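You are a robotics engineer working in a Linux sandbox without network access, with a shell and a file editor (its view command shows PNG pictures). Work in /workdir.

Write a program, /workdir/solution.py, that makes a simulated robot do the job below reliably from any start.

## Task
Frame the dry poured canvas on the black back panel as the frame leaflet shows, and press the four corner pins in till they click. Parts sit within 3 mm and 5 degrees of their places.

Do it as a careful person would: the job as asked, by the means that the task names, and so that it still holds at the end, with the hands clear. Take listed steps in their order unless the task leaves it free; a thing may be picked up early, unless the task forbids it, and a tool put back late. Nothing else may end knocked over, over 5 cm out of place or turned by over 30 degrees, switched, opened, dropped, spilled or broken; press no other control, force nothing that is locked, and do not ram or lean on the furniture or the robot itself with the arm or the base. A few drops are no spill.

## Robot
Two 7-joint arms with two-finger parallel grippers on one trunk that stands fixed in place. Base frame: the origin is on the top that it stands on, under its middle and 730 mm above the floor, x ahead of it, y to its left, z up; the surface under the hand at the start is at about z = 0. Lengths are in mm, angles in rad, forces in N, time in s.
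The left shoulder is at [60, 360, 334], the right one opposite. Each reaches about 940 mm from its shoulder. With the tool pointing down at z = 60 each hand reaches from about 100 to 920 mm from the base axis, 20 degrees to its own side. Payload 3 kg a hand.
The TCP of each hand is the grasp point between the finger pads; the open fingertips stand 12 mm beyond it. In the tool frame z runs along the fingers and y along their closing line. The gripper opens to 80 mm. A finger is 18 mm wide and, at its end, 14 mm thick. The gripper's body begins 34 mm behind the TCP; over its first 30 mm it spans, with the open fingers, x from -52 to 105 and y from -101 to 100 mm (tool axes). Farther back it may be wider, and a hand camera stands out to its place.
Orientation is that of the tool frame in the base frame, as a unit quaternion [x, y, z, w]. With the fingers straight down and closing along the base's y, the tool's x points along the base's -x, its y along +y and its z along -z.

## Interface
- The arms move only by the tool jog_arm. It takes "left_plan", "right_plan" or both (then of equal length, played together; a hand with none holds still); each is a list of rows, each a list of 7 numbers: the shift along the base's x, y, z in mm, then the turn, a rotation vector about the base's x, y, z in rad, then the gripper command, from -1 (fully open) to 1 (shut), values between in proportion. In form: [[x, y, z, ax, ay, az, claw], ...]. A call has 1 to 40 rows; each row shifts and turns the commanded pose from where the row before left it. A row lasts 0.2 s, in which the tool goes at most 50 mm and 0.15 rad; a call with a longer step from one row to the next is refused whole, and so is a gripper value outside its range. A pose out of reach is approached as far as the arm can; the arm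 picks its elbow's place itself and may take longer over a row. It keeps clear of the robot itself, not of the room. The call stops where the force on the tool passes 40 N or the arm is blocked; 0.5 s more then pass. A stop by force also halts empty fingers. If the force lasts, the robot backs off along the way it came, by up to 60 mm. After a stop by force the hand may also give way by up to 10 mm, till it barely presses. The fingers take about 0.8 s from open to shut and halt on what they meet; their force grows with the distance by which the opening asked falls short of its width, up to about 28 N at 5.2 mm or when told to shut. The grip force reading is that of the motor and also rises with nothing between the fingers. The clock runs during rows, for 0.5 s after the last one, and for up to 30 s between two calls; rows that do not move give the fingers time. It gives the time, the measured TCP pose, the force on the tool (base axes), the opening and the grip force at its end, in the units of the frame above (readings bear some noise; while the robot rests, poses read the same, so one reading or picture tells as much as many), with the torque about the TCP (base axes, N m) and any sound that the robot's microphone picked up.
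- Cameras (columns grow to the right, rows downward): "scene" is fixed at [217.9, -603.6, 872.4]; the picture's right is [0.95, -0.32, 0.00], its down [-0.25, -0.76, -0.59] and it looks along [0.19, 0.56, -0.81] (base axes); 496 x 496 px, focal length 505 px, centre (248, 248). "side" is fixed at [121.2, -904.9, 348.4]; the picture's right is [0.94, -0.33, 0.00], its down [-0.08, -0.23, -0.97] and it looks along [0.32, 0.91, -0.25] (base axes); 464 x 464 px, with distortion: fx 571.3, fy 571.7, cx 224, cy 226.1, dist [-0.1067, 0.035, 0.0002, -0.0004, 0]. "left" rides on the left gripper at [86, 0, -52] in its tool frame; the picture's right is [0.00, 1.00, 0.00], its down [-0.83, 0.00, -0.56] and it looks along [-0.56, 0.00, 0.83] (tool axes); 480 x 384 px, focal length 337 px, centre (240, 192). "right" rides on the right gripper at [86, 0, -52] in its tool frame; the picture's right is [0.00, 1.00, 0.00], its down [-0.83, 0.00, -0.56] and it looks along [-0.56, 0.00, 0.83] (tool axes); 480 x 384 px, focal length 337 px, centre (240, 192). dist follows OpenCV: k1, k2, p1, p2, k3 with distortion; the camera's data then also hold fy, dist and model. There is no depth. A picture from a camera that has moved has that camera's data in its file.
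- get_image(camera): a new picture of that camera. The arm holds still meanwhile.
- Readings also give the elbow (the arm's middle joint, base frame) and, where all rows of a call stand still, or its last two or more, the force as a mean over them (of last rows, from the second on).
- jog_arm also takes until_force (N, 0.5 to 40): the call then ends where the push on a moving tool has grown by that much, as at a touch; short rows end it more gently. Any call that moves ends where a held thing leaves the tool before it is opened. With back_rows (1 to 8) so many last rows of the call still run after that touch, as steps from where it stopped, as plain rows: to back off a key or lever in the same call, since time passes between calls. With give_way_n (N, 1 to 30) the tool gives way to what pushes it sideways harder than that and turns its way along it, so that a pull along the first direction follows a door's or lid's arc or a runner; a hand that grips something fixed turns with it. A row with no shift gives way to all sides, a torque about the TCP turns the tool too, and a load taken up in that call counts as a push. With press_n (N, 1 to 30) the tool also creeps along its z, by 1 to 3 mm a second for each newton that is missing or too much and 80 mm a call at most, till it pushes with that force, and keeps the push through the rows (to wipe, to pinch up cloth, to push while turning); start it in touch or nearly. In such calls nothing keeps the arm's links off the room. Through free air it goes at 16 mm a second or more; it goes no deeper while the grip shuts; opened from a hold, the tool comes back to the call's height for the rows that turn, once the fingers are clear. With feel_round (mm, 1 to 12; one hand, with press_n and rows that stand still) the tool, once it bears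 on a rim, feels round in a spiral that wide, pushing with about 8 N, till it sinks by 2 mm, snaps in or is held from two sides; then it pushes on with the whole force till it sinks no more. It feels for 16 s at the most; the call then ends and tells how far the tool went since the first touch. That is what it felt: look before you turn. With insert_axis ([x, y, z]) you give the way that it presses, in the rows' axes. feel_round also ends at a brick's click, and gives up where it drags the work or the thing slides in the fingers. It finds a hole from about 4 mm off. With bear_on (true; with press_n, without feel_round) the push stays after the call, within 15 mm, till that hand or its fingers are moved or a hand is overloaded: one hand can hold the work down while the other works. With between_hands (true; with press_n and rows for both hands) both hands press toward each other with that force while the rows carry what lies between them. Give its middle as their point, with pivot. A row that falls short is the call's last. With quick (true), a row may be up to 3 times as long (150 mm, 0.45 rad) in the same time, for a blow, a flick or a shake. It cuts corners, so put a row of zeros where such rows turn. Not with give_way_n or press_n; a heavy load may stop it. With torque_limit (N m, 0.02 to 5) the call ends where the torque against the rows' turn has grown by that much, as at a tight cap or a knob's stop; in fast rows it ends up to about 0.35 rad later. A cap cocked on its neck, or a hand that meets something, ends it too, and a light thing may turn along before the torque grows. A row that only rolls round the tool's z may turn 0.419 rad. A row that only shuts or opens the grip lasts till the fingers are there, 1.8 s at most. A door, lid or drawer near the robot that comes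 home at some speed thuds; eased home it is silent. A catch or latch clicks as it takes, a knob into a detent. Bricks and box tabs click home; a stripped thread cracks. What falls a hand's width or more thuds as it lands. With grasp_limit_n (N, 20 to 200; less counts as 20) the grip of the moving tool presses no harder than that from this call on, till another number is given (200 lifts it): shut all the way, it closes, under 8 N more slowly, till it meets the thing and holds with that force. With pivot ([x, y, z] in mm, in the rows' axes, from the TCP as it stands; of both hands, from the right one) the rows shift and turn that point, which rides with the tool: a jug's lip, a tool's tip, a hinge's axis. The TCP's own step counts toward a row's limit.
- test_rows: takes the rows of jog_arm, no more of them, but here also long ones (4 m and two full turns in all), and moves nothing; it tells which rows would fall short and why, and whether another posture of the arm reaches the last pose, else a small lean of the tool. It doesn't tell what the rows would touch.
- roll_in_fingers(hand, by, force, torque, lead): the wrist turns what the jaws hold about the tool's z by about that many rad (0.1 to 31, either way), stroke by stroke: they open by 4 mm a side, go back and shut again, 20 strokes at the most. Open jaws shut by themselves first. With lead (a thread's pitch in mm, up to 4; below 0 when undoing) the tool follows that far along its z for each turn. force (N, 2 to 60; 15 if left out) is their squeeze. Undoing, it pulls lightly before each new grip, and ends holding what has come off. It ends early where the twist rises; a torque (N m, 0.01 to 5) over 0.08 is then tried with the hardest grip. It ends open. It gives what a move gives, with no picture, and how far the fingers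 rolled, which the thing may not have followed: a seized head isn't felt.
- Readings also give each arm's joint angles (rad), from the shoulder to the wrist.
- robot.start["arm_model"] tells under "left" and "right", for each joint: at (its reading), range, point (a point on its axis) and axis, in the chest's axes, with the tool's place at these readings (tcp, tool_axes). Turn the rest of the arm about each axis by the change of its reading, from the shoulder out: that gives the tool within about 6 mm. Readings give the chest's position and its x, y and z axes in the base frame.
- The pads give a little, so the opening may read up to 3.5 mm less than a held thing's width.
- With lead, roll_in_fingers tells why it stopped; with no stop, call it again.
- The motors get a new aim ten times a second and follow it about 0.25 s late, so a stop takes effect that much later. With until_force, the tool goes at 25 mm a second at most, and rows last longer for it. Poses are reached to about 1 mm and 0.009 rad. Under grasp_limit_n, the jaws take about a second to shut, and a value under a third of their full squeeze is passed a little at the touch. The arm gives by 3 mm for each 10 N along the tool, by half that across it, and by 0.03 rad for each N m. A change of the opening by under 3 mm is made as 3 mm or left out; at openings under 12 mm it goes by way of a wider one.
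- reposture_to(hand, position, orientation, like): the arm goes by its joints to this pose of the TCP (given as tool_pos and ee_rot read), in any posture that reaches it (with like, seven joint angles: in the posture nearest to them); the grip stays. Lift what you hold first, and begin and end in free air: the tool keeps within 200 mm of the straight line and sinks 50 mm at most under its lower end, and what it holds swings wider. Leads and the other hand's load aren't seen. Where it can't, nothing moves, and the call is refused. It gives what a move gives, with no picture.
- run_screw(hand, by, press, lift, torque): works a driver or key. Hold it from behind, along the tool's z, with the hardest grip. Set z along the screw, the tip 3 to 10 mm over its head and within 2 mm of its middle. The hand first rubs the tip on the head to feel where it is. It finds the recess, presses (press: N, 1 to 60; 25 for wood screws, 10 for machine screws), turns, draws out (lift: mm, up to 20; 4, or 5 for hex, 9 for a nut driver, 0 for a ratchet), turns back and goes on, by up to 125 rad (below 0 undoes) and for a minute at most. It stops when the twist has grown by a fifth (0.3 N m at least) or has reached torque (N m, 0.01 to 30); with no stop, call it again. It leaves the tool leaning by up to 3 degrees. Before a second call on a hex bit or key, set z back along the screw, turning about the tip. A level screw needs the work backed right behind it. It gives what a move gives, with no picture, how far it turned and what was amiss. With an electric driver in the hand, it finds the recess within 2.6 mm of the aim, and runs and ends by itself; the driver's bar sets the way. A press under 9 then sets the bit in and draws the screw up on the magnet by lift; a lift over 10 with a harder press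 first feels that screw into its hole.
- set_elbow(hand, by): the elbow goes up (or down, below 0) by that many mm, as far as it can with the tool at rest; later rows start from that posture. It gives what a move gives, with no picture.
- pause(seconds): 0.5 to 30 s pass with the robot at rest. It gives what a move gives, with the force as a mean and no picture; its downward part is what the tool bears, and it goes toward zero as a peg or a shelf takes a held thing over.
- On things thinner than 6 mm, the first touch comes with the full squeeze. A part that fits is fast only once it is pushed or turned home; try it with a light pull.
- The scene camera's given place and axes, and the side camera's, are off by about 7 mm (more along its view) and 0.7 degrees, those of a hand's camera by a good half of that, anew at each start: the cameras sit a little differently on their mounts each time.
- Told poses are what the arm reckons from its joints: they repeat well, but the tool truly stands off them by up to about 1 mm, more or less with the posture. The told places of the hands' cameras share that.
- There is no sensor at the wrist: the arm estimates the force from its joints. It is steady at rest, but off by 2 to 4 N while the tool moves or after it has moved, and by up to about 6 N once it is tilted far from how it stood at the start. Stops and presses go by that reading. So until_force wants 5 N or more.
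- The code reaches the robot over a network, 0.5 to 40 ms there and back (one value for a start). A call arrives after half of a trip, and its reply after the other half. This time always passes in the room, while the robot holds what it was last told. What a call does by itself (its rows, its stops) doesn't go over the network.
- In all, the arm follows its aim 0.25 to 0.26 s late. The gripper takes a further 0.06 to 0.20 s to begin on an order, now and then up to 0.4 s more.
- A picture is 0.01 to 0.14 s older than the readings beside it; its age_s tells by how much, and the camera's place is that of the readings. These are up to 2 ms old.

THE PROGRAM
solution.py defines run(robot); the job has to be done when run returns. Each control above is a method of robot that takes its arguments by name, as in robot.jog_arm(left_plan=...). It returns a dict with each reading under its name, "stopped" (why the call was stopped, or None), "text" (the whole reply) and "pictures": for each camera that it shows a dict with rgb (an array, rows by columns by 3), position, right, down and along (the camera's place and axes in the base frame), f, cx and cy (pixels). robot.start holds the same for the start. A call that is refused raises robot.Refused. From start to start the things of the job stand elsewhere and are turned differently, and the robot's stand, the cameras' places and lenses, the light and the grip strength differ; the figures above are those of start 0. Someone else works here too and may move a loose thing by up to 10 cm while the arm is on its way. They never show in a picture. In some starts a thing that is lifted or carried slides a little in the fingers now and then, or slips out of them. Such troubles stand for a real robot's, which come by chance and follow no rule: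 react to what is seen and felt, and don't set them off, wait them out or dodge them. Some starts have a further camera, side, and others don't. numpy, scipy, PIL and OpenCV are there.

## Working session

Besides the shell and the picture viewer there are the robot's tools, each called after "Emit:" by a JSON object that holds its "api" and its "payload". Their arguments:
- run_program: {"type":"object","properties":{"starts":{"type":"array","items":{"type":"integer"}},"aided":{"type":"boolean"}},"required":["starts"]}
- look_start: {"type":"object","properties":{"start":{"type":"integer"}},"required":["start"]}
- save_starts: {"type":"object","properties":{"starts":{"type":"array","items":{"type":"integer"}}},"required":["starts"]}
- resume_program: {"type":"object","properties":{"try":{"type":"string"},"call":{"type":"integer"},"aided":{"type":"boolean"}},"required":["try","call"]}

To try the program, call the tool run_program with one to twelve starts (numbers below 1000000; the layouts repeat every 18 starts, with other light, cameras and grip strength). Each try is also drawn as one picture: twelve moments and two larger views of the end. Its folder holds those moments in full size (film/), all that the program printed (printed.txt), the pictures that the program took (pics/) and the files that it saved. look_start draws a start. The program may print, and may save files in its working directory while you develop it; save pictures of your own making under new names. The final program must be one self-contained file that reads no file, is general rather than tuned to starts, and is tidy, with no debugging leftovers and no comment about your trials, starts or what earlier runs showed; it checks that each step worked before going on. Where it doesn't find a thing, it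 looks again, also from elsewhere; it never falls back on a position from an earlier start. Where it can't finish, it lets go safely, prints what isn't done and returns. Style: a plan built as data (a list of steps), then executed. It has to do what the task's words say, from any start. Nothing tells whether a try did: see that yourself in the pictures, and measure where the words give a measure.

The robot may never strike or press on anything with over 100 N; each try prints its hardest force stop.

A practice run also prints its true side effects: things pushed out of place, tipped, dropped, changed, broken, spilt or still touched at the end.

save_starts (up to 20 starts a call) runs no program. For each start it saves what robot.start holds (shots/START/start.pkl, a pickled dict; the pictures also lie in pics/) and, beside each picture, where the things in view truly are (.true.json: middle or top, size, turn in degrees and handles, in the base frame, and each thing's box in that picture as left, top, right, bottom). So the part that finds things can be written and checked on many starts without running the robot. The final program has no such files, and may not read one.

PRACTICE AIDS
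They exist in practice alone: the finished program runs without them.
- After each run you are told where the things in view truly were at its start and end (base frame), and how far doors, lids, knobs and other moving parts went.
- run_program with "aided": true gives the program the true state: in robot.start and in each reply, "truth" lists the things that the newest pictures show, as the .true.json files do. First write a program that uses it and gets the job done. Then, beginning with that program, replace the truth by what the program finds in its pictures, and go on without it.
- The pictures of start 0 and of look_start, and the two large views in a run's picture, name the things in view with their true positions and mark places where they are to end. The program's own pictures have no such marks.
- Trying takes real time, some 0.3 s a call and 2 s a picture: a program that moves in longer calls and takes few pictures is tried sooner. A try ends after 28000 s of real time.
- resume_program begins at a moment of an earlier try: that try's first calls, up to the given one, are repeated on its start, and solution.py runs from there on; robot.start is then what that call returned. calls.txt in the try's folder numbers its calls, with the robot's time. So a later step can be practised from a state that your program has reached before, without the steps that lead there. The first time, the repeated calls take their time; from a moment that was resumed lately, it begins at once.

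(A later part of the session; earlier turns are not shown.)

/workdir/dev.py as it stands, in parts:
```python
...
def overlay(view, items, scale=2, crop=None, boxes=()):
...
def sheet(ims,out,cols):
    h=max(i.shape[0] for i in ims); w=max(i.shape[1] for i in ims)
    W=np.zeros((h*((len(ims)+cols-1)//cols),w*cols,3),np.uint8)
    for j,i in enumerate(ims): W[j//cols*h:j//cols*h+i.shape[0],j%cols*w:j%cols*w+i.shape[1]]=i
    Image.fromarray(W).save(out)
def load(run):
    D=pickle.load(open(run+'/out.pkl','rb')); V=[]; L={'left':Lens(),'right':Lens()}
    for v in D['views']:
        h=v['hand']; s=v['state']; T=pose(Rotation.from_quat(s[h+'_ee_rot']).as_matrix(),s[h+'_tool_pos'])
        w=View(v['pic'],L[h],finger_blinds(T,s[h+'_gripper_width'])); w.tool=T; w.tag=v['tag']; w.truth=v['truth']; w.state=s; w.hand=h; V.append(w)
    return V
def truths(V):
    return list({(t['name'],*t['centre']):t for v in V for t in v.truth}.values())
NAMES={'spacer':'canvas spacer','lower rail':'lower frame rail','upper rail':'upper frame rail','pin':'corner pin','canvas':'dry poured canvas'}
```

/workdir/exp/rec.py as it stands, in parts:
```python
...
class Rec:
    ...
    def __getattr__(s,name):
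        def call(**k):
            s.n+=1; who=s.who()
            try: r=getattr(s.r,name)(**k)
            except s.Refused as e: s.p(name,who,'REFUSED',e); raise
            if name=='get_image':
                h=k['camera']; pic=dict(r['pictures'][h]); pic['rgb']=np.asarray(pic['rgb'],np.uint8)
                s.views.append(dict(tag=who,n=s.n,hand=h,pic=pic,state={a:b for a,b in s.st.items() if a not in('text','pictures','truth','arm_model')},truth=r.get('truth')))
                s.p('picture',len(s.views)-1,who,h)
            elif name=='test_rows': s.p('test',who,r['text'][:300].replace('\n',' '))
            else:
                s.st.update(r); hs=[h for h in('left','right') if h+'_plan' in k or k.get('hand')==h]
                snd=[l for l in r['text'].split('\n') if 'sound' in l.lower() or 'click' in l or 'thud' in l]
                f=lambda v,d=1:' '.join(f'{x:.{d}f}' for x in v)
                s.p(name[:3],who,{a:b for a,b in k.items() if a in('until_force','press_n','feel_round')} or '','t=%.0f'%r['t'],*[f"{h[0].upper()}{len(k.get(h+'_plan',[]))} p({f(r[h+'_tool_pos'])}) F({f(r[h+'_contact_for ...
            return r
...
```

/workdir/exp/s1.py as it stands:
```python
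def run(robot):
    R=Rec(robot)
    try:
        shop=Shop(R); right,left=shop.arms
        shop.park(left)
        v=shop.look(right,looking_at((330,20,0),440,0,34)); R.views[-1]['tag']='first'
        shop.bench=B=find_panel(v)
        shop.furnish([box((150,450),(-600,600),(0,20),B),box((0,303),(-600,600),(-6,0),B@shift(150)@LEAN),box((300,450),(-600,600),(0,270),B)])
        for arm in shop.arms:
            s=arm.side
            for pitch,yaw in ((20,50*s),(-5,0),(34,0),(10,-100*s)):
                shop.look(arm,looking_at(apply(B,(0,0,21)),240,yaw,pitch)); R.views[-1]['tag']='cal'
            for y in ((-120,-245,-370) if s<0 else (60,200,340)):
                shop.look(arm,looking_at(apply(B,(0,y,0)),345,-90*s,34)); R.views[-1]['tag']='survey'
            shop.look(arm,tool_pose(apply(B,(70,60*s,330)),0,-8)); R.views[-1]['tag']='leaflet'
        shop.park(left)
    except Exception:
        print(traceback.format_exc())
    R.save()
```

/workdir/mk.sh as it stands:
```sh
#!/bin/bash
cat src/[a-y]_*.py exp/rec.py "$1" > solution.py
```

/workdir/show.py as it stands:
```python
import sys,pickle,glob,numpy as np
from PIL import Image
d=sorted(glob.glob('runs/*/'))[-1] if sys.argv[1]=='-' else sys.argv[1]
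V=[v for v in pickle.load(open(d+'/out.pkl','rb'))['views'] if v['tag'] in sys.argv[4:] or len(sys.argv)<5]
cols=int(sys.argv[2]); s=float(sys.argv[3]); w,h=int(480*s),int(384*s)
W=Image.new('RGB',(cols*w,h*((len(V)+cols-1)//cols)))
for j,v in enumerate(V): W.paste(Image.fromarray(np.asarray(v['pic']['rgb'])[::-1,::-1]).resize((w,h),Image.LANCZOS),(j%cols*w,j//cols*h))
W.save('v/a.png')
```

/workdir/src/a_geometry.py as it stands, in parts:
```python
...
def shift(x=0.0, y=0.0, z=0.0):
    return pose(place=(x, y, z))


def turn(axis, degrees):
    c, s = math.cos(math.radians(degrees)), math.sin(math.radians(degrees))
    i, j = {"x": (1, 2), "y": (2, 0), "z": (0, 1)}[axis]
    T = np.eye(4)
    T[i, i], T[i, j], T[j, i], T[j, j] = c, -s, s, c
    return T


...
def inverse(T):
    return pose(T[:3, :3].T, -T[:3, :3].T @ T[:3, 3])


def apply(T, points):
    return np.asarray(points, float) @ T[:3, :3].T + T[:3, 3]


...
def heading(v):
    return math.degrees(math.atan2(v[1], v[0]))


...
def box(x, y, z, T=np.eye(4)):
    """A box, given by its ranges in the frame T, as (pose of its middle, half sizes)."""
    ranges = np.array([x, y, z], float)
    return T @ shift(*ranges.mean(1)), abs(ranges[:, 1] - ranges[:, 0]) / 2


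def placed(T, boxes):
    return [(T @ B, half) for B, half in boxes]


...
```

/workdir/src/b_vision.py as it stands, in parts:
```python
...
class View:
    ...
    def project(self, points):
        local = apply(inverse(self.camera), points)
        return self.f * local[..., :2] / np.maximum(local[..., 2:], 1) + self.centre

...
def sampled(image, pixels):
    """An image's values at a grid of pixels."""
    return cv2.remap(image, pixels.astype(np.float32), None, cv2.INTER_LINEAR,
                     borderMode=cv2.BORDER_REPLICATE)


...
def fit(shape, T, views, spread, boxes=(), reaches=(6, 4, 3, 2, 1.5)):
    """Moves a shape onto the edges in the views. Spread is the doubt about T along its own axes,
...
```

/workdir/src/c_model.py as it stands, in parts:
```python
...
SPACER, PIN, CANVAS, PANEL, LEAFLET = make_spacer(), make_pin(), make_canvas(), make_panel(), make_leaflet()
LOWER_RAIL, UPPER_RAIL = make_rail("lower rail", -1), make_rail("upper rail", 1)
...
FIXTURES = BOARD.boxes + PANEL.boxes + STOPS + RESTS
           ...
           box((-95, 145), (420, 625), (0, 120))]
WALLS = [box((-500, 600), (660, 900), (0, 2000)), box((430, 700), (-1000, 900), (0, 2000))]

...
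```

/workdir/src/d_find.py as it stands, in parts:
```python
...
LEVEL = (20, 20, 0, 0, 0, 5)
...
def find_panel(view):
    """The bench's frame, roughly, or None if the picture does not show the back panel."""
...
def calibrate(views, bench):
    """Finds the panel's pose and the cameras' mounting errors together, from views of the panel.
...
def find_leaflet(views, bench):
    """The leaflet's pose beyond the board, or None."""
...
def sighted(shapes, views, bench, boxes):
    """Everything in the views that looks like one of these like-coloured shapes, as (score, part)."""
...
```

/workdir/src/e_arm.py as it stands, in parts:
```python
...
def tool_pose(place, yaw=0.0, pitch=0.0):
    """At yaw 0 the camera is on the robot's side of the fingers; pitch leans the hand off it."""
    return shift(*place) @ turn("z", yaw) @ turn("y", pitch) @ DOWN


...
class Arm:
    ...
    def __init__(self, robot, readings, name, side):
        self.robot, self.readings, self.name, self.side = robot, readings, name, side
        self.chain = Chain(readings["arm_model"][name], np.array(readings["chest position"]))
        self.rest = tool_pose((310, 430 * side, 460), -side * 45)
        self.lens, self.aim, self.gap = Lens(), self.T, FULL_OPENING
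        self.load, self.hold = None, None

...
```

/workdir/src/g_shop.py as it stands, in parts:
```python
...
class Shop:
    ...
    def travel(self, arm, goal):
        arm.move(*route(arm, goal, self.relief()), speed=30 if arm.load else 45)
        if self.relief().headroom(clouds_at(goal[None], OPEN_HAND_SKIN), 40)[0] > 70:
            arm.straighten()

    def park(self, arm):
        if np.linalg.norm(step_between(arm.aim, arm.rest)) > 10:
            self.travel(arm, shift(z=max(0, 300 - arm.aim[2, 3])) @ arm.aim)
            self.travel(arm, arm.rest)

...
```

```bash
cd /workdir && cat runs/015_start198/log.txt | cut -c1-260; ls runs/015_start198 runs/015_start198/film
```

```text
[1] jog park/travel  t=2 L6 p(557.6 49.8 301.5) F(0.4 -1.0 0.0) w80.2 q(0.5 0.1 0.1 2.0 -0.0 1.0 0.6) 
[2] jog park/travel  t=8 L22 p(310.0 429.7 460.4) F(0.4 -1.8 -0.6) w80.2 q(0.3 -1.0 -0.3 2.5 -0.3 1.6 -0.7) 
[3] rep park/travel/straighten  t=10 L0 p(310.2 430.2 459.7) F(-0.2 -0.9 0.9) w80.2 q(-0.3 -1.0 -0.0 2.5 -0.0 1.6 -1.1) 
[4] jog look/go/travel  t=14 R20 p(370.3 20.5 348.5) F(1.1 -1.5 -1.9) w80.2 q(0.3 0.1 0.4 1.9 0.4 1.6 0.7) 
[5] rep look/go/travel/straighten  t=16 R0 p(370.5 20.4 348.8) F(1.9 -1.5 -2.2) w80.2 q(0.6 0.1 0.1 1.9 0.4 1.6 0.7) 
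[6] picture 0 look/look right
[7] jog look/go/travel  t=21 R13 p(355.4 -58.1 175.2) F(3.1 1.5 -0.3) w80.2 q(0.6 -0.1 0.1 2.6 0.6 0.7 1.1) 
[8] picture 1 look/look right
[9] jog look/go/travel  t=24 R13 p(291.6 -55.9 162.2) F(2.1 -0.1 -1.6) w80.2 q(0.7 -0.2 0.2 2.8 -0.1 0.5 1.0) 
[10] picture 2 look/look right
[11] jog look/go/travel  t=28 R14 p(394.4 -56.1 169.4) F(2.6 -2.1 -1.5) w80.2 q(0.6 0.2 0.0 2.2 0.3 1.2 0.4) 
[12] picture 3 look/look right
[13] jog look/go/travel  t=33 R20 p(357.5 -78.1 174.4) F(-0.3 -0.5 -2.3) w80.2 q(0.6 -0.1 0.2 2.6 -0.2 0.7 -0.8) 
[14] picture 4 look/look right
[15] jog look/go/travel  t=36 R9 p(352.0 -134.0 254.6) F(0.0 1.5 -0.6) w80.2 q(0.6 -0.2 0.2 2.5 -0.4 1.3 -0.6) 
[16] picture 5 look/look right
[17] jog look/go/travel  t=39 R10 p(350.1 -259.0 254.1) F(1.5 1.7 -0.2) w80.2 q(0.6 -0.4 0.0 2.7 -0.5 1.2 -0.7) 
[18] picture 6 look/look right
[19] jog look/go/travel  t=42 R10 p(348.2 -384.3 254.2) F(0.5 1.3 -0.3) w80.2 q(0.4 -0.7 -0.1 2.9 -0.7 1.2 -0.9) 
[20] picture 7 look/look right
[21] jog look/go/travel  t=47 R19 p(422.1 -115.3 330.4) F(0.1 0.3 -0.5) w80.2 q(0.4 -0.4 0.2 2.5 -0.0 0.9 0.6) 
[22] picture 8 look/look right
[23] jog look/go/park/travel  t=49 R6 p(422.0 -115.4 330.4) F(0.1 0.2 -0.6) w80.2 q(0.4 -0.4 0.2 2.5 -0.0 0.9 0.6) 
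[24] jog look/go/park/travel  t=53 R17 p(309.4 -430.2 461.0) F(0.8 3.5 -1.9) w80.2 q(0.4 -1.1 -0.4 2.5 -0.3 1.7 -0.6) 
[25] rep look/go/park/travel/straighten  t=55 R0 p(310.1 -429.7 460.7) F(1.5 1.3 -0.2) w80.2 q(-0.3 -1.0 -0.0 2.5 -0.0 1.6 -1.1) 
[26] jog look/go/travel  t=61 L24 p(355.9 -52.1 176.4) F(-1.4 -0.4 -0.2) w80.2 q(-1.0 -0.4 1.9 2.3 1.0 0.9 1.0) 
[27] rep look/go/travel/straighten  t=65 L0 p(355.6 -51.9 176.1) F(-1.3 1.2 1.2) w80.2 q(0.8 0.1 0.0 2.4 0.6 0.6 1.3) 
[28] picture 9 look/look left
[29] jog look/go/travel  t=68 L13 p(290.5 -55.2 162.1) F(-0.5 -1.4 -0.1) w80.2 q(1.0 0.1 0.1 2.5 -0.2 0.5 1.2) 
[30] picture 10 look/look left
[31] jog look/go/travel  t=72 L14 p(393.0 -55.8 169.2) F(-1.2 0.3 0.1) w80.2 q(0.7 0.4 0.0 1.9 0.4 1.3 0.6) 
[32] picture 11 look/look left
[33] jog look/go/travel  t=77 L20 p(356.8 -33.3 174.0) F(0.4 -1.1 -0.3) w80.2 q(0.8 0.1 0.2 2.3 -0.2 0.8 -0.6) 
[34] picture 12 look/look left
[35] jog look/go/travel  t=79 L8 p(353.9 -36.3 254.1) F(0.0 0.0 -1.4) w80.2 q(0.9 0.2 0.2 1.9 -0.3 1.5 -0.4) 
[36] picture 13 look/look left
[37] jog look/go/travel  t=82 L10 p(354.7 103.4 254.0) F(-0.3 -1.9 0.3) w80.2 q(0.7 -0.1 0.1 2.4 -0.4 1.4 -0.5) 
[38] picture 14 look/look left
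[39] jog look/go/travel  t=85 L10 p(356.4 242.8 254.1) F(-0.8 -2.9 -0.7) w80.2 q(0.7 -0.4 -0.0 2.7 -0.5 1.3 -0.7) 
[40] picture 15 look/look left
[41] jog look/go/travel  t=90 L19 p(423.8 3.6 330.3) F(-0.5 -0.6 -0.1) w80.2 q(0.6 -0.2 0.2 2.3 -0.1 0.9 0.8) 
[42] picture 16 look/look left
[43] jog park/travel  t=92 L6 p(423.8 3.6 330.3) F(-0.5 -0.7 0.0) w80.2 q(0.6 -0.2 0.2 2.3 -0.1 0.9 0.8) 
[44] jog park/travel  t=97 L21 p(372.3 335.3 430.9) F(-0.9 -0.7 -0.2) w80.2 q(0.5 -0.9 -0.3 2.5 -0.2 1.4 -0.3) stopped in row 17 (left hand): the arm was blocked (forearm on something outside); the commanded pose is now the measured one
runs/015_start198:
calls.txt
film
film.png
log.txt
out.pkl
pics
printed.txt
solution.py

runs/015_start198/film:
00_0s.png
01_8s.png
02_21s.png
03_28s.png
04_33s.png
05_47s.png
06_53s.png
07_68s.png
08_77s.png
09_82s.png
10_97s.png
11_97s.png
```

View /workdir/runs/015_start198/film.png

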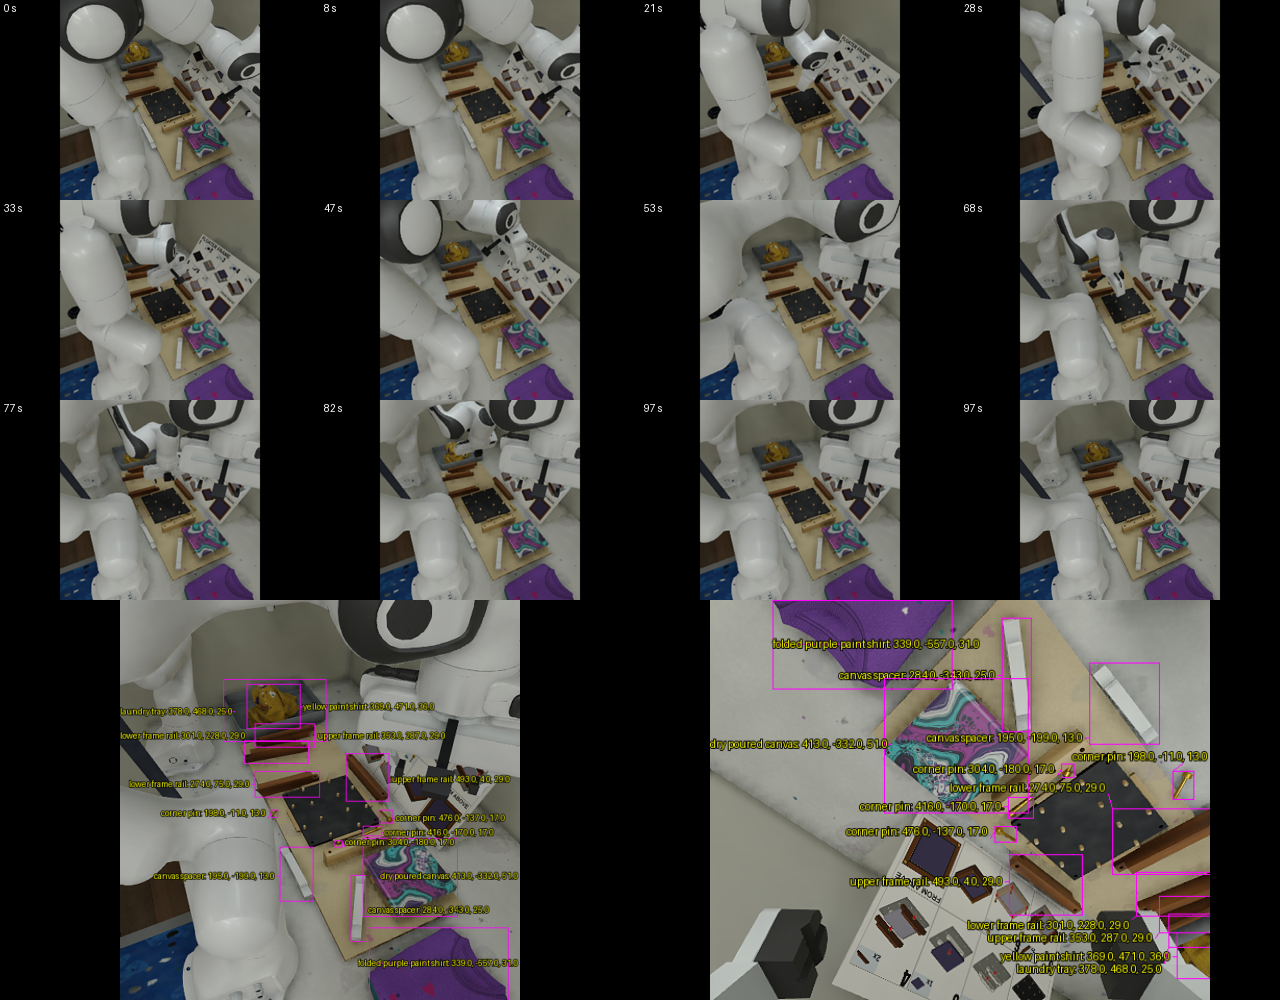

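```bash
cd /workdir && python3 - <<'EOF'
s=open('src/e_arm.py').read()
s=s.replace("tool_pose((310, 430 * side, 460), -side * 45)","tool_pose((530, 400 * side, 400))")
open('src/e_arm.py','w').write(s)
s=open('src/g_shop.py').read()
s=s.replace("""            self.travel(arm, shift(z=max(0, 300 - arm.aim[2, 3])) @ arm.aim)
""","")
open('src/g_shop.py','w').write(s)
s=open('src/c_model.py').read()
s=s.replace("box((-500, 600), (660, 900), (0, 2000))","box((-500, 600), (645, 900), (0, 2000))")
open('src/c_model.py','w').write(s)
s=open('exp/rec.py').read()
s=s.replace("""q({f(r[h+'_joint angles'],1)})\"""","""q({f(r[h+'_joint angles'],1)}) e({f(r[h+'_elbow'],0)})\"""")
open('exp/rec.py','w').write(s)
EOF
./mk.sh exp/s1.py
```

```text
(no output)
```

Emit:
{"api": "run_program", "payload": {"starts": [198], "aided": true}}

```text
start 198: the program ran to its end; ended at 86 s after 41 calls; force stops 0; side effects: none; picture: runs/016_start198/film.png
truly, at the start (base frame, mm): canvas spacer middle [195.0, -199.0, 13.0], turned 92.0 degrees; canvas spacer middle [284.0, -343.0, 25.0], turned 58.0 degrees; dry poured canvas middle [413.0, -332.0, 51.0], turned -90.0 degrees; lower frame rail middle [274.0, 75.0, 29.0], turned -3.0 degrees; upper frame rail middle [493.0, 4.0, 29.0], turned -88.0 degrees; lower frame rail middle [301.0, 228.0, 29.0], turned -8.0 degrees; upper frame rail middle [353.0, 287.0, 29.0], turned 0.0 degrees; corner pin middle [416.0, -170.0, 17.0], turned 110.0 degrees; corner pin middle [476.0, -137.0, 17.0], turned 29.0 degrees; corner pin middle [198.0, -11.0, 13.0], turned -163.0 degrees; corner pin middle [304.0, -180.0, 17.0], turned 139.0 degrees; frame leaflet middle [631.0, -71.0, 133.0], turned -88.0 degrees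; folded purple paint shirt middle [339.0, -557.0, 31.0], turned -89.0 degrees; folded teal paint shirt middle [338.0, -565.0, 10.0], turned -91.0 degrees; back panel middle [353.0, -52.0, 21.0], turned -90.0 degrees; framing board middle [353.0, -52.0, 28.0], turned -90.0 degrees
truly, at the end (base frame, mm): canvas spacer middle [195.0, -199.0, 13.0], turned 92.0 degrees; canvas spacer middle [284.0, -343.0, 25.0], turned 58.0 degrees; dry poured canvas middle [413.0, -332.0, 51.0], turned -90.0 degrees; lower frame rail middle [274.0, 75.0, 29.0], turned -3.0 degrees; upper frame rail middle [493.0, 4.0, 29.0], turned -88.0 degrees; lower frame rail middle [301.0, 228.0, 29.0], turned -8.0 degrees; upper frame rail middle [353.0, 287.0, 29.0], turned 0.0 degrees; corner pin middle [416.0, -170.0, 17.0], turned 110.0 degrees; corner pin middle [476.0, -137.0, 17.0], turned 29.0 degrees; corner pin middle [198.0, -11.0, 13.0], turned -163.0 degrees; corner pin middle [304.0, -180.0, 17.0], turned 139.0 degrees; yellow paint shirt middle [369.0, 471.0, 36.0], its own corners (two of the hem, then the upper outer ends) [[373.0, 392.0, 5.0], [365.0, 464.0, 5.0], [467.0, 520.0, 5.0], [292.0, 416.0, 5.0]], the middle of its top edge [392.0, 555.0, 9.0], 20% lying open; laundry tray middle [378.0, 468.0, 25.0], turned 0.0 degrees; folded purple paint shirt middle [339.0, -557.0, 31.0], turned -89.0 degrees
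```

```bash
cd /workdir && grep -v picture runs/016_start198/log.txt | sed 's/F([^)]*) w[0-9.]*//' | cut -c1-200; rm -f v/a.png; python3 show.py - 3 1.2 leaflet first
```

```text
[1] jog park/travel  t=5 L18 p(529.3 399.9 399.9)  q(0.2 -0.3 -0.2 2.2 -0.1 1.2 -0.0) e(52 380 660) 
[2] jog look/go/travel  t=10 R20 p(369.9 20.3 348.4)  q(0.3 0.1 0.4 1.9 0.4 1.6 0.7) e(147 -296 642) 
[3] rep look/go/travel/straighten  t=12 R0 p(370.2 20.1 348.5)  q(0.7 0.1 0.0 1.9 0.4 1.6 0.7) e(141 -289 642) 
[5] jog look/go/travel  t=16 R13 p(355.5 -58.6 175.8)  q(0.7 -0.1 0.0 2.6 0.6 0.7 1.1) e(103 -321 655) 
[7] jog look/go/travel  t=20 R13 p(291.2 -55.0 162.8)  q(0.7 -0.2 0.3 2.8 -0.1 0.5 1.0) e(62 -331 659) 
[9] jog look/go/travel  t=24 R14 p(394.3 -54.7 170.6)  q(0.6 0.2 0.0 2.2 0.3 1.2 0.4) e(188 -274 622) 
[11] jog look/go/travel  t=29 R20 p(357.6 -76.8 173.5)  q(0.6 -0.1 0.2 2.6 -0.2 0.7 -0.8) e(97 -316 655) 
[13] jog look/go/travel  t=32 R9 p(351.9 -134.6 253.6)  q(0.7 -0.2 0.2 2.5 -0.4 1.3 -0.6) e(73 -332 659) 
[15] jog look/go/travel  t=35 R10 p(349.9 -258.7 253.2)  q(0.6 -0.4 0.0 2.7 -0.5 1.2 -0.7) e(9 -388 655) 
[17] jog look/go/travel  t=38 R10 p(348.2 -383.7 253.9)  q(0.4 -0.7 -0.2 2.9 -0.7 1.2 -0.9) e(-55 -421 634) 
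[19] jog look/go/travel  t=42 R19 p(422.0 -115.7 330.3)  q(0.4 -0.4 0.2 2.5 -0.0 0.9 0.6) e(11 -365 657) 
[21] jog look/go/park/travel  t=47 R16 p(530.2 -400.7 399.7)  q(0.2 -0.3 -0.3 2.2 -0.1 1.2 -0.0) e(53 -385 660) 
[22] rep look/go/park/travel/straighten  t=48 R0 p(530.1 -400.6 399.9)  q(-0.1 -0.3 -0.0 2.2 -0.0 1.2 -0.1) e(54 -362 661) 
[23] jog look/go/travel  t=54 L23 p(354.8 -52.6 175.5)  q(0.5 0.1 0.4 2.4 0.5 0.6 1.3) e(146 276 638) 
[24] rep look/go/travel/straighten  t=55 L0 p(354.8 -52.2 175.2)  q(0.9 0.1 0.0 2.4 0.6 0.7 1.3) e(136 268 638) 
[26] jog look/go/travel  t=58 L13 p(291.7 -54.3 162.9)  q(1.0 0.1 0.1 2.5 -0.2 0.5 1.2) e(110 272 645) 
[28] jog look/go/travel  t=62 L14 p(394.3 -55.1 169.6)  q(0.7 0.4 0.0 1.9 0.4 1.3 0.6) e(208 223 591) 
[30] jog look/go/travel  t=67 L20 p(357.3 -32.8 174.8)  q(0.8 0.1 0.2 2.3 -0.2 0.8 -0.6) e(138 263 636) 
[32] jog look/go/travel  t=70 L8 p(354.3 -36.2 254.5)  q(0.9 0.2 0.2 1.9 -0.3 1.5 -0.4) e(147 234 623) 
[34] jog look/go/travel  t=72 L10 p(355.0 103.6 254.4)  q(0.8 -0.1 0.1 2.4 -0.4 1.4 -0.5) e(90 317 656) 
[36] jog look/go/travel  t=75 L10 p(357.4 243.1 254.9)  q(0.7 -0.4 -0.0 2.7 -0.5 1.3 -0.7) e(29 389 658) 
[38] jog look/go/travel  t=80 L19 p(423.5 3.1 331.5)  q(0.6 -0.2 0.2 2.3 -0.1 0.9 0.8) e(76 331 659) 
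[40] jog park/travel  t=84 L19 p(529.7 399.5 402.1)  q(0.3 -0.3 -0.4 2.2 -0.1 1.2 0.0) e(52 395 659) 
[41] rep park/travel/straighten  t=86 L0 p(530.0 399.9 399.8)  q(-0.1 -0.3 -0.0 2.2 -0.0 1.2 -0.1) e(55 360 661) 
```

View /workdir/v/a.png

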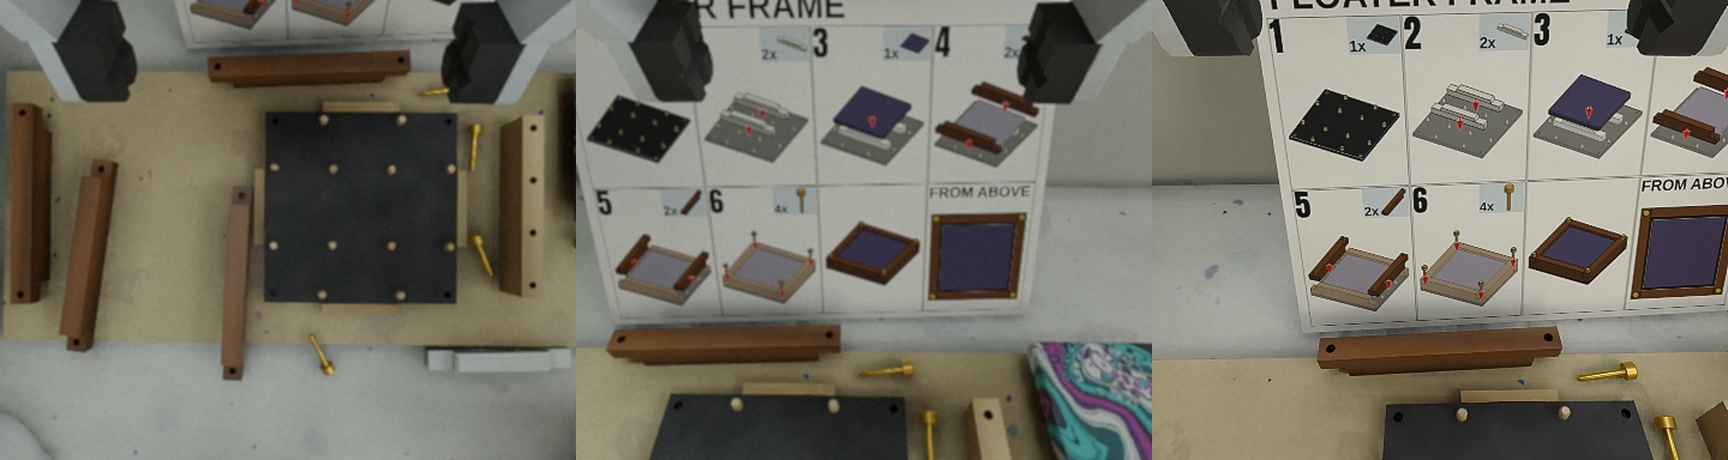

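```bash
cd /workdir && cat > /tmp/t1.py <<'EOF'
exec(open('/workdir/dev.py').read())
kinds={'S':[SPACER],'R':[LOWER_RAIL,UPPER_RAIL],'C':[CANVAS],'P':[PIN]}
which=sys.argv[1]
for run in sorted(glob.glob('runs/007_*')+glob.glob('runs/016_*')):
    V=load(run); Tr=truths(V)
    B,q=calibrate([v for v in V if v.tag=='cal'],find_panel(V[0]))
    tl=[t for t in Tr if 'leaflet' in t['name']][0]
    L=shift(*tl['centre'][:2])@turn('z',tl['yaw']+90)@shift(-95)
    if any(v.tag=='leaflet' for v in V):
        sl,L2=find_leaflet([v for v in V if v.tag=='leaflet'],B); print('leaflet',sl,apply(inverse(L2),tl['centre']),heading(L2[:3,0]))
    S=[v for v in V if v.tag in('first','survey')]
    boxes=placed(B,FIXTURES)+placed(L,LEAFLET.boxes)
    out=[]
    for k in which:
        t0=time.time(); found=sighted(kinds[k],S,B,boxes); names=[NAMES[s.name] for s in kinds[k]]
        T=[t for t in Tr if t['name'] in names]; used=set()
        for sc,p in found:
            if sc<0.15: continue
            j=min(range(len(T)),key=lambda j:np.linalg.norm(p.place-T[j]['centre'])); d=np.linalg.norm(p.place-T[j]['centre'])
            ok=d<3 and T[j]['name']==NAMES[p.shape.name]
            out.append('%s%.2f%s'%(k,sc,('dup' if j in used else '/%.1f'%d) if ok else '!(%d)'%d))
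            if ok: used.add(j)
        out+= ['MISS%s'%(np.array(T[j]['centre'])-B[:3,3]) for j in range(len(T)) if j not in used]; out.append('%.1fs'%(time.time()-t0))
    print(run[-3:],' '.join(out))
EOF
python3 /tmp/t1.py SRC
```

```text
180 S0.83/1.2 S0.70/1.4 S0.50!(388) S0.50!(548) S0.43!(570) S0.34!(274) S0.34!(369) S0.29!(291) 7.1s R0.93/1.2 R0.93/1.1 R0.92/1.4 R0.87/0.9 R0.61!(7) R0.36dup R0.32!(11) R0.32!(61) R0.32!(24) R0.31!(57) R0.25!(6) R0.24!(26) R0.23!(72) R0.16!(19) 26.8s C0.84!(5) C0.38!(182) C0.38!(51) C0.35!(47) MISS[  60.5 -279.6   51. ] 3.7s
181 S0.65!(4) S0.61!(3) S0.46!(687) S0.40!(636) S0.31!(651) S0.24!(403) S0.22!(277) S0.17!(368) MISS[ -62.9 -277.2   25. ] MISS[-157.9 -233.2   23. ] 6.3s R0.70!(4) R0.68!(4) R0.66!(4) R0.63!(4) R0.35!(11) R0.29!(21) R0.27!(12) R0.23!(13) R0.23!(40) R0.23!(13) R0.22!(11) R0.20!(20) R0.19!(39) MISS[ 63.1 158.8  29. ] MISS[ -2.9 225.8  29. ] MISS[ 65.1 303.8  29. ] MISS[ -2.9 341.8  29. ] 19.2s C0.67!(7) C0.52!(46) C0.36!(182) C0.33!(204) MISS[  57.1 -277.2   51. ] 3.0s
182 S0.70/2.6 S0.69!(595) S0.58/0.9 S0.49!(622) S0.34!(12) S0.31!(664) S0.27!(426) S0.27!(609) 4.2s R0.89/1.4 R0.87/1.6 R0.81/0.7 R0.73/1.8 R0.38!(8) R0.35!(10) R0.34!(10) R0.34!(10) R0.34!(10) R0.31!(37) R0.26!(24) R0.25!(43) R0.23!(10) R0.22!(51) R0.21!(32) 17.0s C0.84!(5) C0.59!(246) C0.40!(53) C0.39!(184) MISS[  60.5 -280.3   51. ] 3.4s
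183 S0.89/1.9 S0.83/1.4 S0.50!(607) S0.47!(669) S0.36!(340) S0.33!(604) S0.31!(628) S0.23!(526) 5.9s R0.87!(3) R0.86/0.7 R0.84/0.8 R0.77/0.8 R0.34!(21) R0.33!(43) R0.31!(11) R0.27!(12) R0.24!(8) R0.23!(55) R0.22!(9) R0.17!(80) R0.16!(42) MISS[139.4  29.5  29. ] 15.2s C0.90!(4) C0.56!(49) C0.45!(52) C0.33!(180) MISS[  60.4 -279.5   51. ] 2.2s
184 S0.86/1.7 S0.86/1.3 S0.52!(645) S0.48!(401) S0.30!(16) S0.30!(296) S0.28!(333) S0.24!(658) 4.5s R0.87/1.9 R0.85/1.0 R0.84/1.5 R0.76/1.1 R0.39!(9) R0.36!(25) R0.35!(38) R0.26!(12) R0.24!(71) R0.21!(10) R0.18!(54) R0.17!(25) 13.2s C0.89!(4) C0.51!(47) C0.42!(52) C0.34!(182) MISS[  60.4 -280.3   51. ] 2.3s
185 S0.82/1.6 S0.79/1.4 S0.51!(522) S0.45!(550) S0.29!(274) S0.25!(271) S0.17!(282) S0.16!(316) 5.1s R0.88/1.1 R0.88/0.5 R0.86/1.8 R0.47!(10) R0.43!(12) R0.41!(14) R0.37!(18) R0.33!(68) R0.33!(12) R0.30!(9) R0.26!(53) R0.26!(60) R0.25!(61) R0.18!(37) MISS[-115.2  187.5   29. ] 17.0s C0.90!(5) C0.55!(49) C0.42!(50) C0.32!(202) MISS[  59.8 -280.5   51. ] 3.2s
188 S0.78/1.6 S0.74/2.1 S0.42!(696) S0.42!(661) S0.41!(721) S0.29!(693) S0.28!(542) S0.26!(330) 6.3s R0.84/1.1 R0.83/0.5 R0.74/2.5 R0.74/1.0 R0.36!(56) R0.29!(48) R0.24!(9) R0.23!(12) R0.22!(62) R0.22!(14) R0.18!(27) R0.18!(10) R0.18!(10) R0.16!(27) 18.0s C0.87!(3) C0.45!(51) C0.36!(205) C0.35!(183) MISS[  60.4 -280.2   51. ] 3.6s
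189 S0.79/1.3 S0.73/1.5 S0.67!(542) S0.41!(516) S0.38!(337) S0.33!(536) S0.32!(577) S0.24!(472) 6.0s R0.94/1.6 R0.93/1.9 R0.92/1.5 R0.86/1.0 R0.36!(8) R0.36!(40) R0.33!(58) R0.33!(44) R0.27!(11) R0.24!(10) R0.23!(23) R0.19!(25) 18.6s C0.72!(4) C0.43!(203) C0.41!(182) C0.32!(49) MISS[  60.2 -281.    51. ] 3.6s
190 S0.85/1.6 S0.85/1.5 S0.52!(700) S0.44!(646) S0.38!(670) S0.38!(670) S0.33!(710) S0.24!(419) 5.1s R0.92/1.9 R0.89/1.4 R0.89/1.7 R0.88/1.5 R0.39!(38) R0.35!(12) R0.35!(8) R0.33!(8) R0.29!(38) R0.27!(41) R0.24!(23) R0.21!(11) R0.18!(26) 15.3s C0.76!(4) C0.61!(243) C0.53!(49) C0.43!(47) MISS[  59.7 -280.5   51. ] 3.8s
192 S0.88/2.5 S0.78/2.4 S0.53!(674) S0.50!(661) S0.37!(685) S0.36!(125) S0.26!(295) S0.23!(92) 6.3s R0.93/0.6 R0.91/0.9 R0.89/1.0 R0.85/0.8 R0.40!(9) R0.35!(10) R0.34!(37) R0.28!(9) R0.25!(10) R0.25!(10) R0.23!(40) 16.5s C0.81!(3) C0.49!(205) C0.41!(183) C0.40!(50) MISS[  60.2 -280.3   51. ] 3.4s
194 S0.86/0.9 S0.84/1.2 S0.56!(680) S0.47!(670) S0.35!(470) S0.33!(297) S0.33!(327) S0.22!(384) 6.5s R0.94/1.8 R0.89/1.4 R0.87/0.9 R0.72/1.8 R0.39!(8) R0.37!(10) R0.35!(48) R0.31!(10) R0.27!(57) R0.26!(78) R0.24!(11) R0.23!(10) R0.17!(24) R0.17!(23) 18.1s C0.76!(3) C0.53!(50) C0.40!(51) C0.37!(182) MISS[  59.7 -279.6   51. ] 3.7s
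197 S0.87/2.1 S0.85/2.0 S0.62!(668) S0.47!(725) S0.44!(674) S0.39!(725) S0.27!(688) S0.25!(304) 5.5s R0.80/2.0 R0.74/1.2 R0.69/2.1 R0.61/2.3 R0.41!(8) R0.36!(7) R0.35!(9) R0.32!(10) R0.23!(11) R0.19!(48) R0.17!(58) 18.1s C0.92!(4) C0.43!(48) C0.38!(44) C0.34!(181) MISS[  58.9 -280.6   51. ] 3.4s
leaflet 0.2494923098353866 [  44.8 -101.6  133. ] 2.5456592498784474
198 S0.77/0.9 S0.76/0.6 S0.71!(549) S0.55!(584) S0.38!(429) S0.36!(553) S0.33!(294) S0.22!(364) 5.5s R0.89/1.9 R0.87/0.7 R0.86/0.5 R0.82/0.6 R0.39!(5) R0.34!(10) R0.27!(6) R0.27!(8) R0.24!(19) R0.24!(67) R0.24!(27) R0.22!(71) R0.20!(15) R0.18!(96) 16.8s C0.71!(3) C0.47!(200) C0.43!(48) C0.37!(182) MISS[  60.1 -279.3   51. ] 2.5s
```

```bash
cd /workdir && python3 /tmp/t1.py P
```

```text
180 P0.74/2.8 P0.69/1.1 P0.67/0.5 P0.60/1.7 P0.47!(488) P0.42!(445) P0.39!(9) P0.39!(9) P0.38!(9) P0.38!(9) P0.36!(464) P0.35!(9) P0.33!(11) P0.32!(8) P0.31!(440) P0.28!(13) P0.28!(457) P0.26!(10) P0.24!(427) P0.22!(12) 14.2s
181 P0.83!(4) P0.83!(4) P0.67!(8) P0.63!(5) P0.59!(14) P0.59!(13) P0.57!(29) P0.57!(11) P0.57!(12) P0.51!(31) P0.46!(20) P0.45!(443) P0.44!(470) P0.43!(20) P0.35!(19) P0.32!(447) P0.31!(11) P0.29!(24) P0.29!(9) P0.28!(7) P0.28!(9) P0.27!(14) P0.27!(484) P0.26!(10) P0.21!(448) P0.19!(14) P0.18!(14) P0.18!(11) P0.17!(470) MISS[-160.9   16.8   12. ] MISS[ 121.1 -133.2   17. ] MISS[-174.9 -371.2    6. ] MISS[  13.1 -179.2   17. ] 19.3s
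182 P0.90!(18) P0.72/2.7 P0.70!(26) P0.66!(16) P0.62!(3) P0.60!(16) P0.58!(4) P0.50!(14) P0.49!(10) P0.46!(508) P0.45/2.5 P0.42!(562) P0.42!(11) P0.41!(502) P0.31!(501) P0.27!(522) P0.25!(523) MISS[153.5 -98.3  13. ] MISS[142.5 -53.3  16. ] 18.7s
183 P0.73!(4) P0.72/1.3 P0.67/2.5 P0.67/0.5 P0.58!(6) P0.45dup P0.44!(10) P0.35!(559) P0.34!(585) P0.34!(575) P0.27!(564) P0.27!(7) P0.25!(10) P0.24!(8) P0.23!(18) P0.23!(11) P0.22!(9) P0.21!(567) P0.17!(595) P0.16!(17) MISS[ 183.4 -117.5    5. ] 14.6s
184 P0.82/2.8 P0.78/1.0 P0.75/1.3 P0.74/2.4 P0.47!(322) P0.44!(328) P0.41!(10) P0.38!(336) P0.37!(373) P0.37!(14) P0.37!(14) P0.37!(329) P0.36!(10) P0.33!(11) P0.30!(10) P0.30!(9) P0.29!(9) P0.27!(332) P0.20!(10) P0.18!(12) P0.17!(15) P0.16!(6) 17.2s
185 P0.86/1.7 P0.82!(7) P0.79/0.9 P0.71/2.4 P0.70!(4) P0.65!(5) P0.46!(8) P0.41!(4) P0.39!(412) P0.38!(12) P0.36!(431) P0.36!(398) P0.35!(5) P0.35!(10) P0.33!(10) P0.33!(10) P0.33!(5) P0.32!(423) P0.31!(11) P0.30!(394) P0.25!(15) P0.24!(402) P0.22!(14) P0.21!(12) P0.20!(12) MISS[124.8  34.5  21. ] 19.4s
188 P0.83!(8) P0.75!(3) P0.74/1.3 P0.59!(5) P0.58/2.1 P0.58!(5) P0.41!(332) P0.34!(375) P0.26!(8) P0.25!(365) P0.24!(10) P0.22!(342) P0.22!(8) P0.22!(10) P0.20!(369) P0.19!(335) P0.18!(11) P0.17!(11) P0.16!(9) MISS[-195.6 -172.2    5. ] MISS[-156.6  -75.2   12. ] 12.0s
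189 P0.76/1.2 P0.72!(3) P0.71/2.1 P0.71dup P0.70!(3) P0.59!(15) P0.56!(6) P0.56!(11) P0.53!(9) P0.52!(9) P0.50!(38) P0.48!(382) P0.47!(415) P0.47!(8) P0.47!(12) P0.45!(8) P0.38!(390) P0.33!(11) P0.32!(6) P0.29!(6) P0.29!(17) P0.28!(19) P0.28!(390) P0.28!(381) P0.26!(13) P0.26!(395) P0.24!(30) P0.24!(8) P0.16!(20) MISS[-136.8 -356.    17. ] MISS[  22.2 -388.    12. ] 13.8s
190 P0.81!(7) P0.79/1.4 P0.74/1.3 P0.58!(3) P0.57!(10) P0.56!(4) P0.52!(472) P0.41!(422) P0.40!(8) P0.40!(8) P0.39!(410) P0.37!(420) P0.37!(26) P0.34!(9) P0.32!(11) P0.31!(438) P0.30!(9) P0.30!(9) P0.28!(13) P0.24!(412) P0.17!(9) P0.16!(29) P0.15!(14) P0.15!(12) P0.15!(12) MISS[-121.3 -374.5   16. ] MISS[159.7  77.5   5. ] 17.1s
192 P0.88/2.0 P0.88!(3) P0.84/1.0 P0.84/0.3 P0.57!(14) P0.56!(14) P0.53!(14) P0.47!(16) P0.47!(16) P0.47!(16) P0.43!(8) P0.41!(550) P0.40!(555) P0.39!(542) P0.35!(541) P0.31!(16) P0.29!(10) P0.28!(10) P0.28!(10) P0.27!(544) P0.25!(10) P0.19!(562) P0.17!(41) MISS[158.2 -61.3  12. ] 16.5s
194 P0.77/2.6 P0.76/1.1 P0.71!(9) P0.67!(5) P0.66!(5) P0.65!(7) P0.48!(506) P0.43!(464) P0.41!(455) P0.36!(16) P0.34!(11) P0.33!(9) P0.33!(20) P0.33!(15) P0.33!(9) P0.32!(19) P0.31!(21) P0.30!(446) P0.25!(14) P0.22!(447) P0.22!(15) P0.17!(21) P0.17!(467) MISS[150.7  35.4  12. ] MISS[144.7 -12.6  15. ] 13.8s
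197 P0.90/1.2 P0.88/1.5 P0.85!(6) P0.80/0.8 P0.61!(4) P0.59!(27) P0.47!(517) P0.38!(7) P0.37!(11) P0.34!(11) P0.34!(486) P0.33!(475) P0.28!(8) P0.28!(461) P0.25!(8) P0.24!(12) P0.22!(490) P0.18!(454) MISS[-143.1    4.4   16. ] 11.9s
leaflet 0.2494923098353866 [  44.8 -101.6  133. ] 2.5456592498784474
198 P0.74/1.0 P0.72/1.8 P0.66/1.5 P0.63/2.8 P0.60!(4) P0.45!(15) P0.41!(454) P0.38!(8) P0.38!(443) P0.34!(445) P0.31!(10) P0.28!(458) P0.28!(15) P0.27!(11) P0.27!(10) P0.27!(458) P0.26!(10) P0.26!(8) P0.25!(7) P0.25!(11) P0.25!(8) P0.25!(430) P0.22!(11) 15.1s
```

```bash
cd /workdir && cat > /tmp/t3.py <<'EOF'
exec(open('/workdir/dev.py').read())
V=load('runs/016_start198'); Tr=truths(V)
B,q=calibrate([v for v in V if v.tag=='cal'],find_panel(V[0]))
tl=[t for t in Tr if 'leaflet' in t['name']][0]; print(tl)
L=shift(*tl['centre'][:2])@turn('z',tl['yaw']+90)@shift(-95)
W=[v for v in V if v.tag=='leaflet']
sl,L2=find_leaflet(W,B)
print(fit(LEAFLET,L,W,LEVEL),L)
sheet([overlay(v,[(LEAFLET,T)],scale=1.6) for T in (L,L2) for v in W],'v/a.png',2)
EOF
rm -f v/a.png; python3 /tmp/t3.py
```

```text
{'name': 'frame leaflet', 'centre': [631.0, -71.0, 133.0], 'size': [420.0, 193.0, 265.0], 'yaw': -88.0, 'tilt': 0, 'foot_top_z': [0.0, 265.0]}
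(0.4389068399508119, array([[  1. ,  -0. ,   0. , 536.7],
       [  0. ,   1. ,  -0. , -75.6],
       [ -0. ,   0. ,   1. ,  -0. ],
       [  0. ,   0. ,   0. ,   1. ]])) [[  1.   -0.    0.  536.1]
 [  0.    1.    0.  -74.3]
 [  0.    0.    1.    0. ]
 [  0.    0.    0.    1. ]]
```

View /workdir/v/a.png

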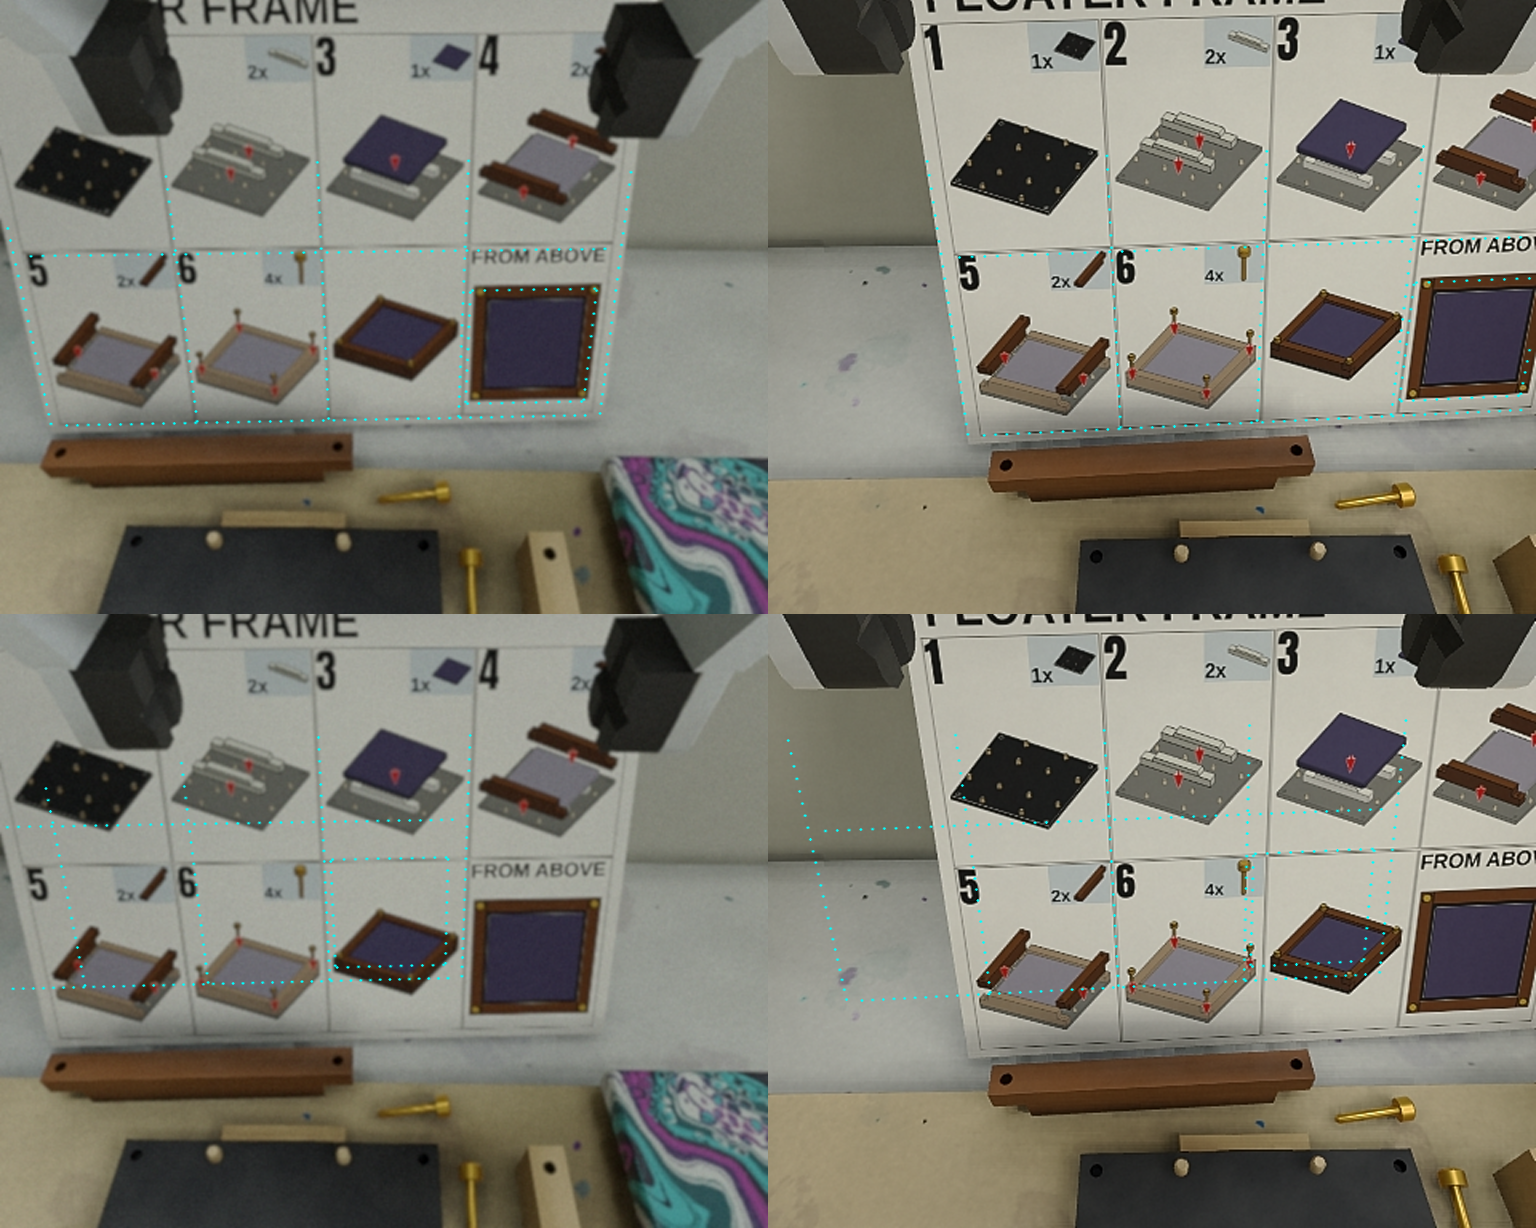

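```bash
cd /workdir && cat > /tmp/t3.py <<'EOF'
exec(open('/workdir/dev.py').read())
V=load('runs/016_start198'); Tr=truths(V)
B,q=calibrate([v for v in V if v.tag=='cal'],find_panel(V[0]))
tl=[t for t in Tr if 'leaflet' in t['name']][0]
W=[v for v in V if v.tag=='leaflet']
u,v=np.meshgrid(np.arange(310,-20,-0.5),np.arange(230,-230,-0.5),indexing='ij')
def rect(w,T): 
    P=apply(T,np.dstack([u,v,0*u])); return sampled(w.smooth,w.project(P))
best=[]
for dx in np.arange(-104,-88,1.):
  for lean in (58,59,60,61,62):
    T=shift(*tl['centre'][:2])@turn('z',tl['yaw']+90)@shift(dx)@turn('y',-lean)
    a,b=[rect(w,T).mean(2)[200:600,60:760] for w in W]; a,b=[x-cv2.GaussianBlur(x,(0,0),10) for x in (a,b)]
    best.append((np.corrcoef(a.ravel(),b.ravel())[0,1],dx,lean))
print(sorted(best)[-6:]); _,dx,lean=max(best)
T=shift(*tl['centre'][:2])@turn('z',tl['yaw']+90)@shift(dx)@turn('y',-lean)
ims=[rect(w,T).astype(np.uint8) for w in W]
for im in ims:
    for k in range(0,310,50): cv2.line(im,(0,int((310-k)*2)),(15,int((310-k)*2)),(255,0,0))
    for k in range(-200,201,50): cv2.line(im,(int((230-k)*2),645),(int((230-k)*2),660),(255,0,0))
sheet(ims,'v/a.png',2)
EOF
rm -f v/a.png; python3 /tmp/t3.py
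```

```text
[(np.float64(0.9174345215430225), np.float64(-103.0), 60), (np.float64(0.9185769477566275), np.float64(-104.0), 59), (np.float64(0.9195727550308298), np.float64(-100.0), 61), (np.float64(0.9220227923340881), np.float64(-99.0), 61), (np.float64(0.9236132083235247), np.float64(-101.0), 60), (np.float64(0.9263617504428996), np.float64(-102.0), 60)]
```

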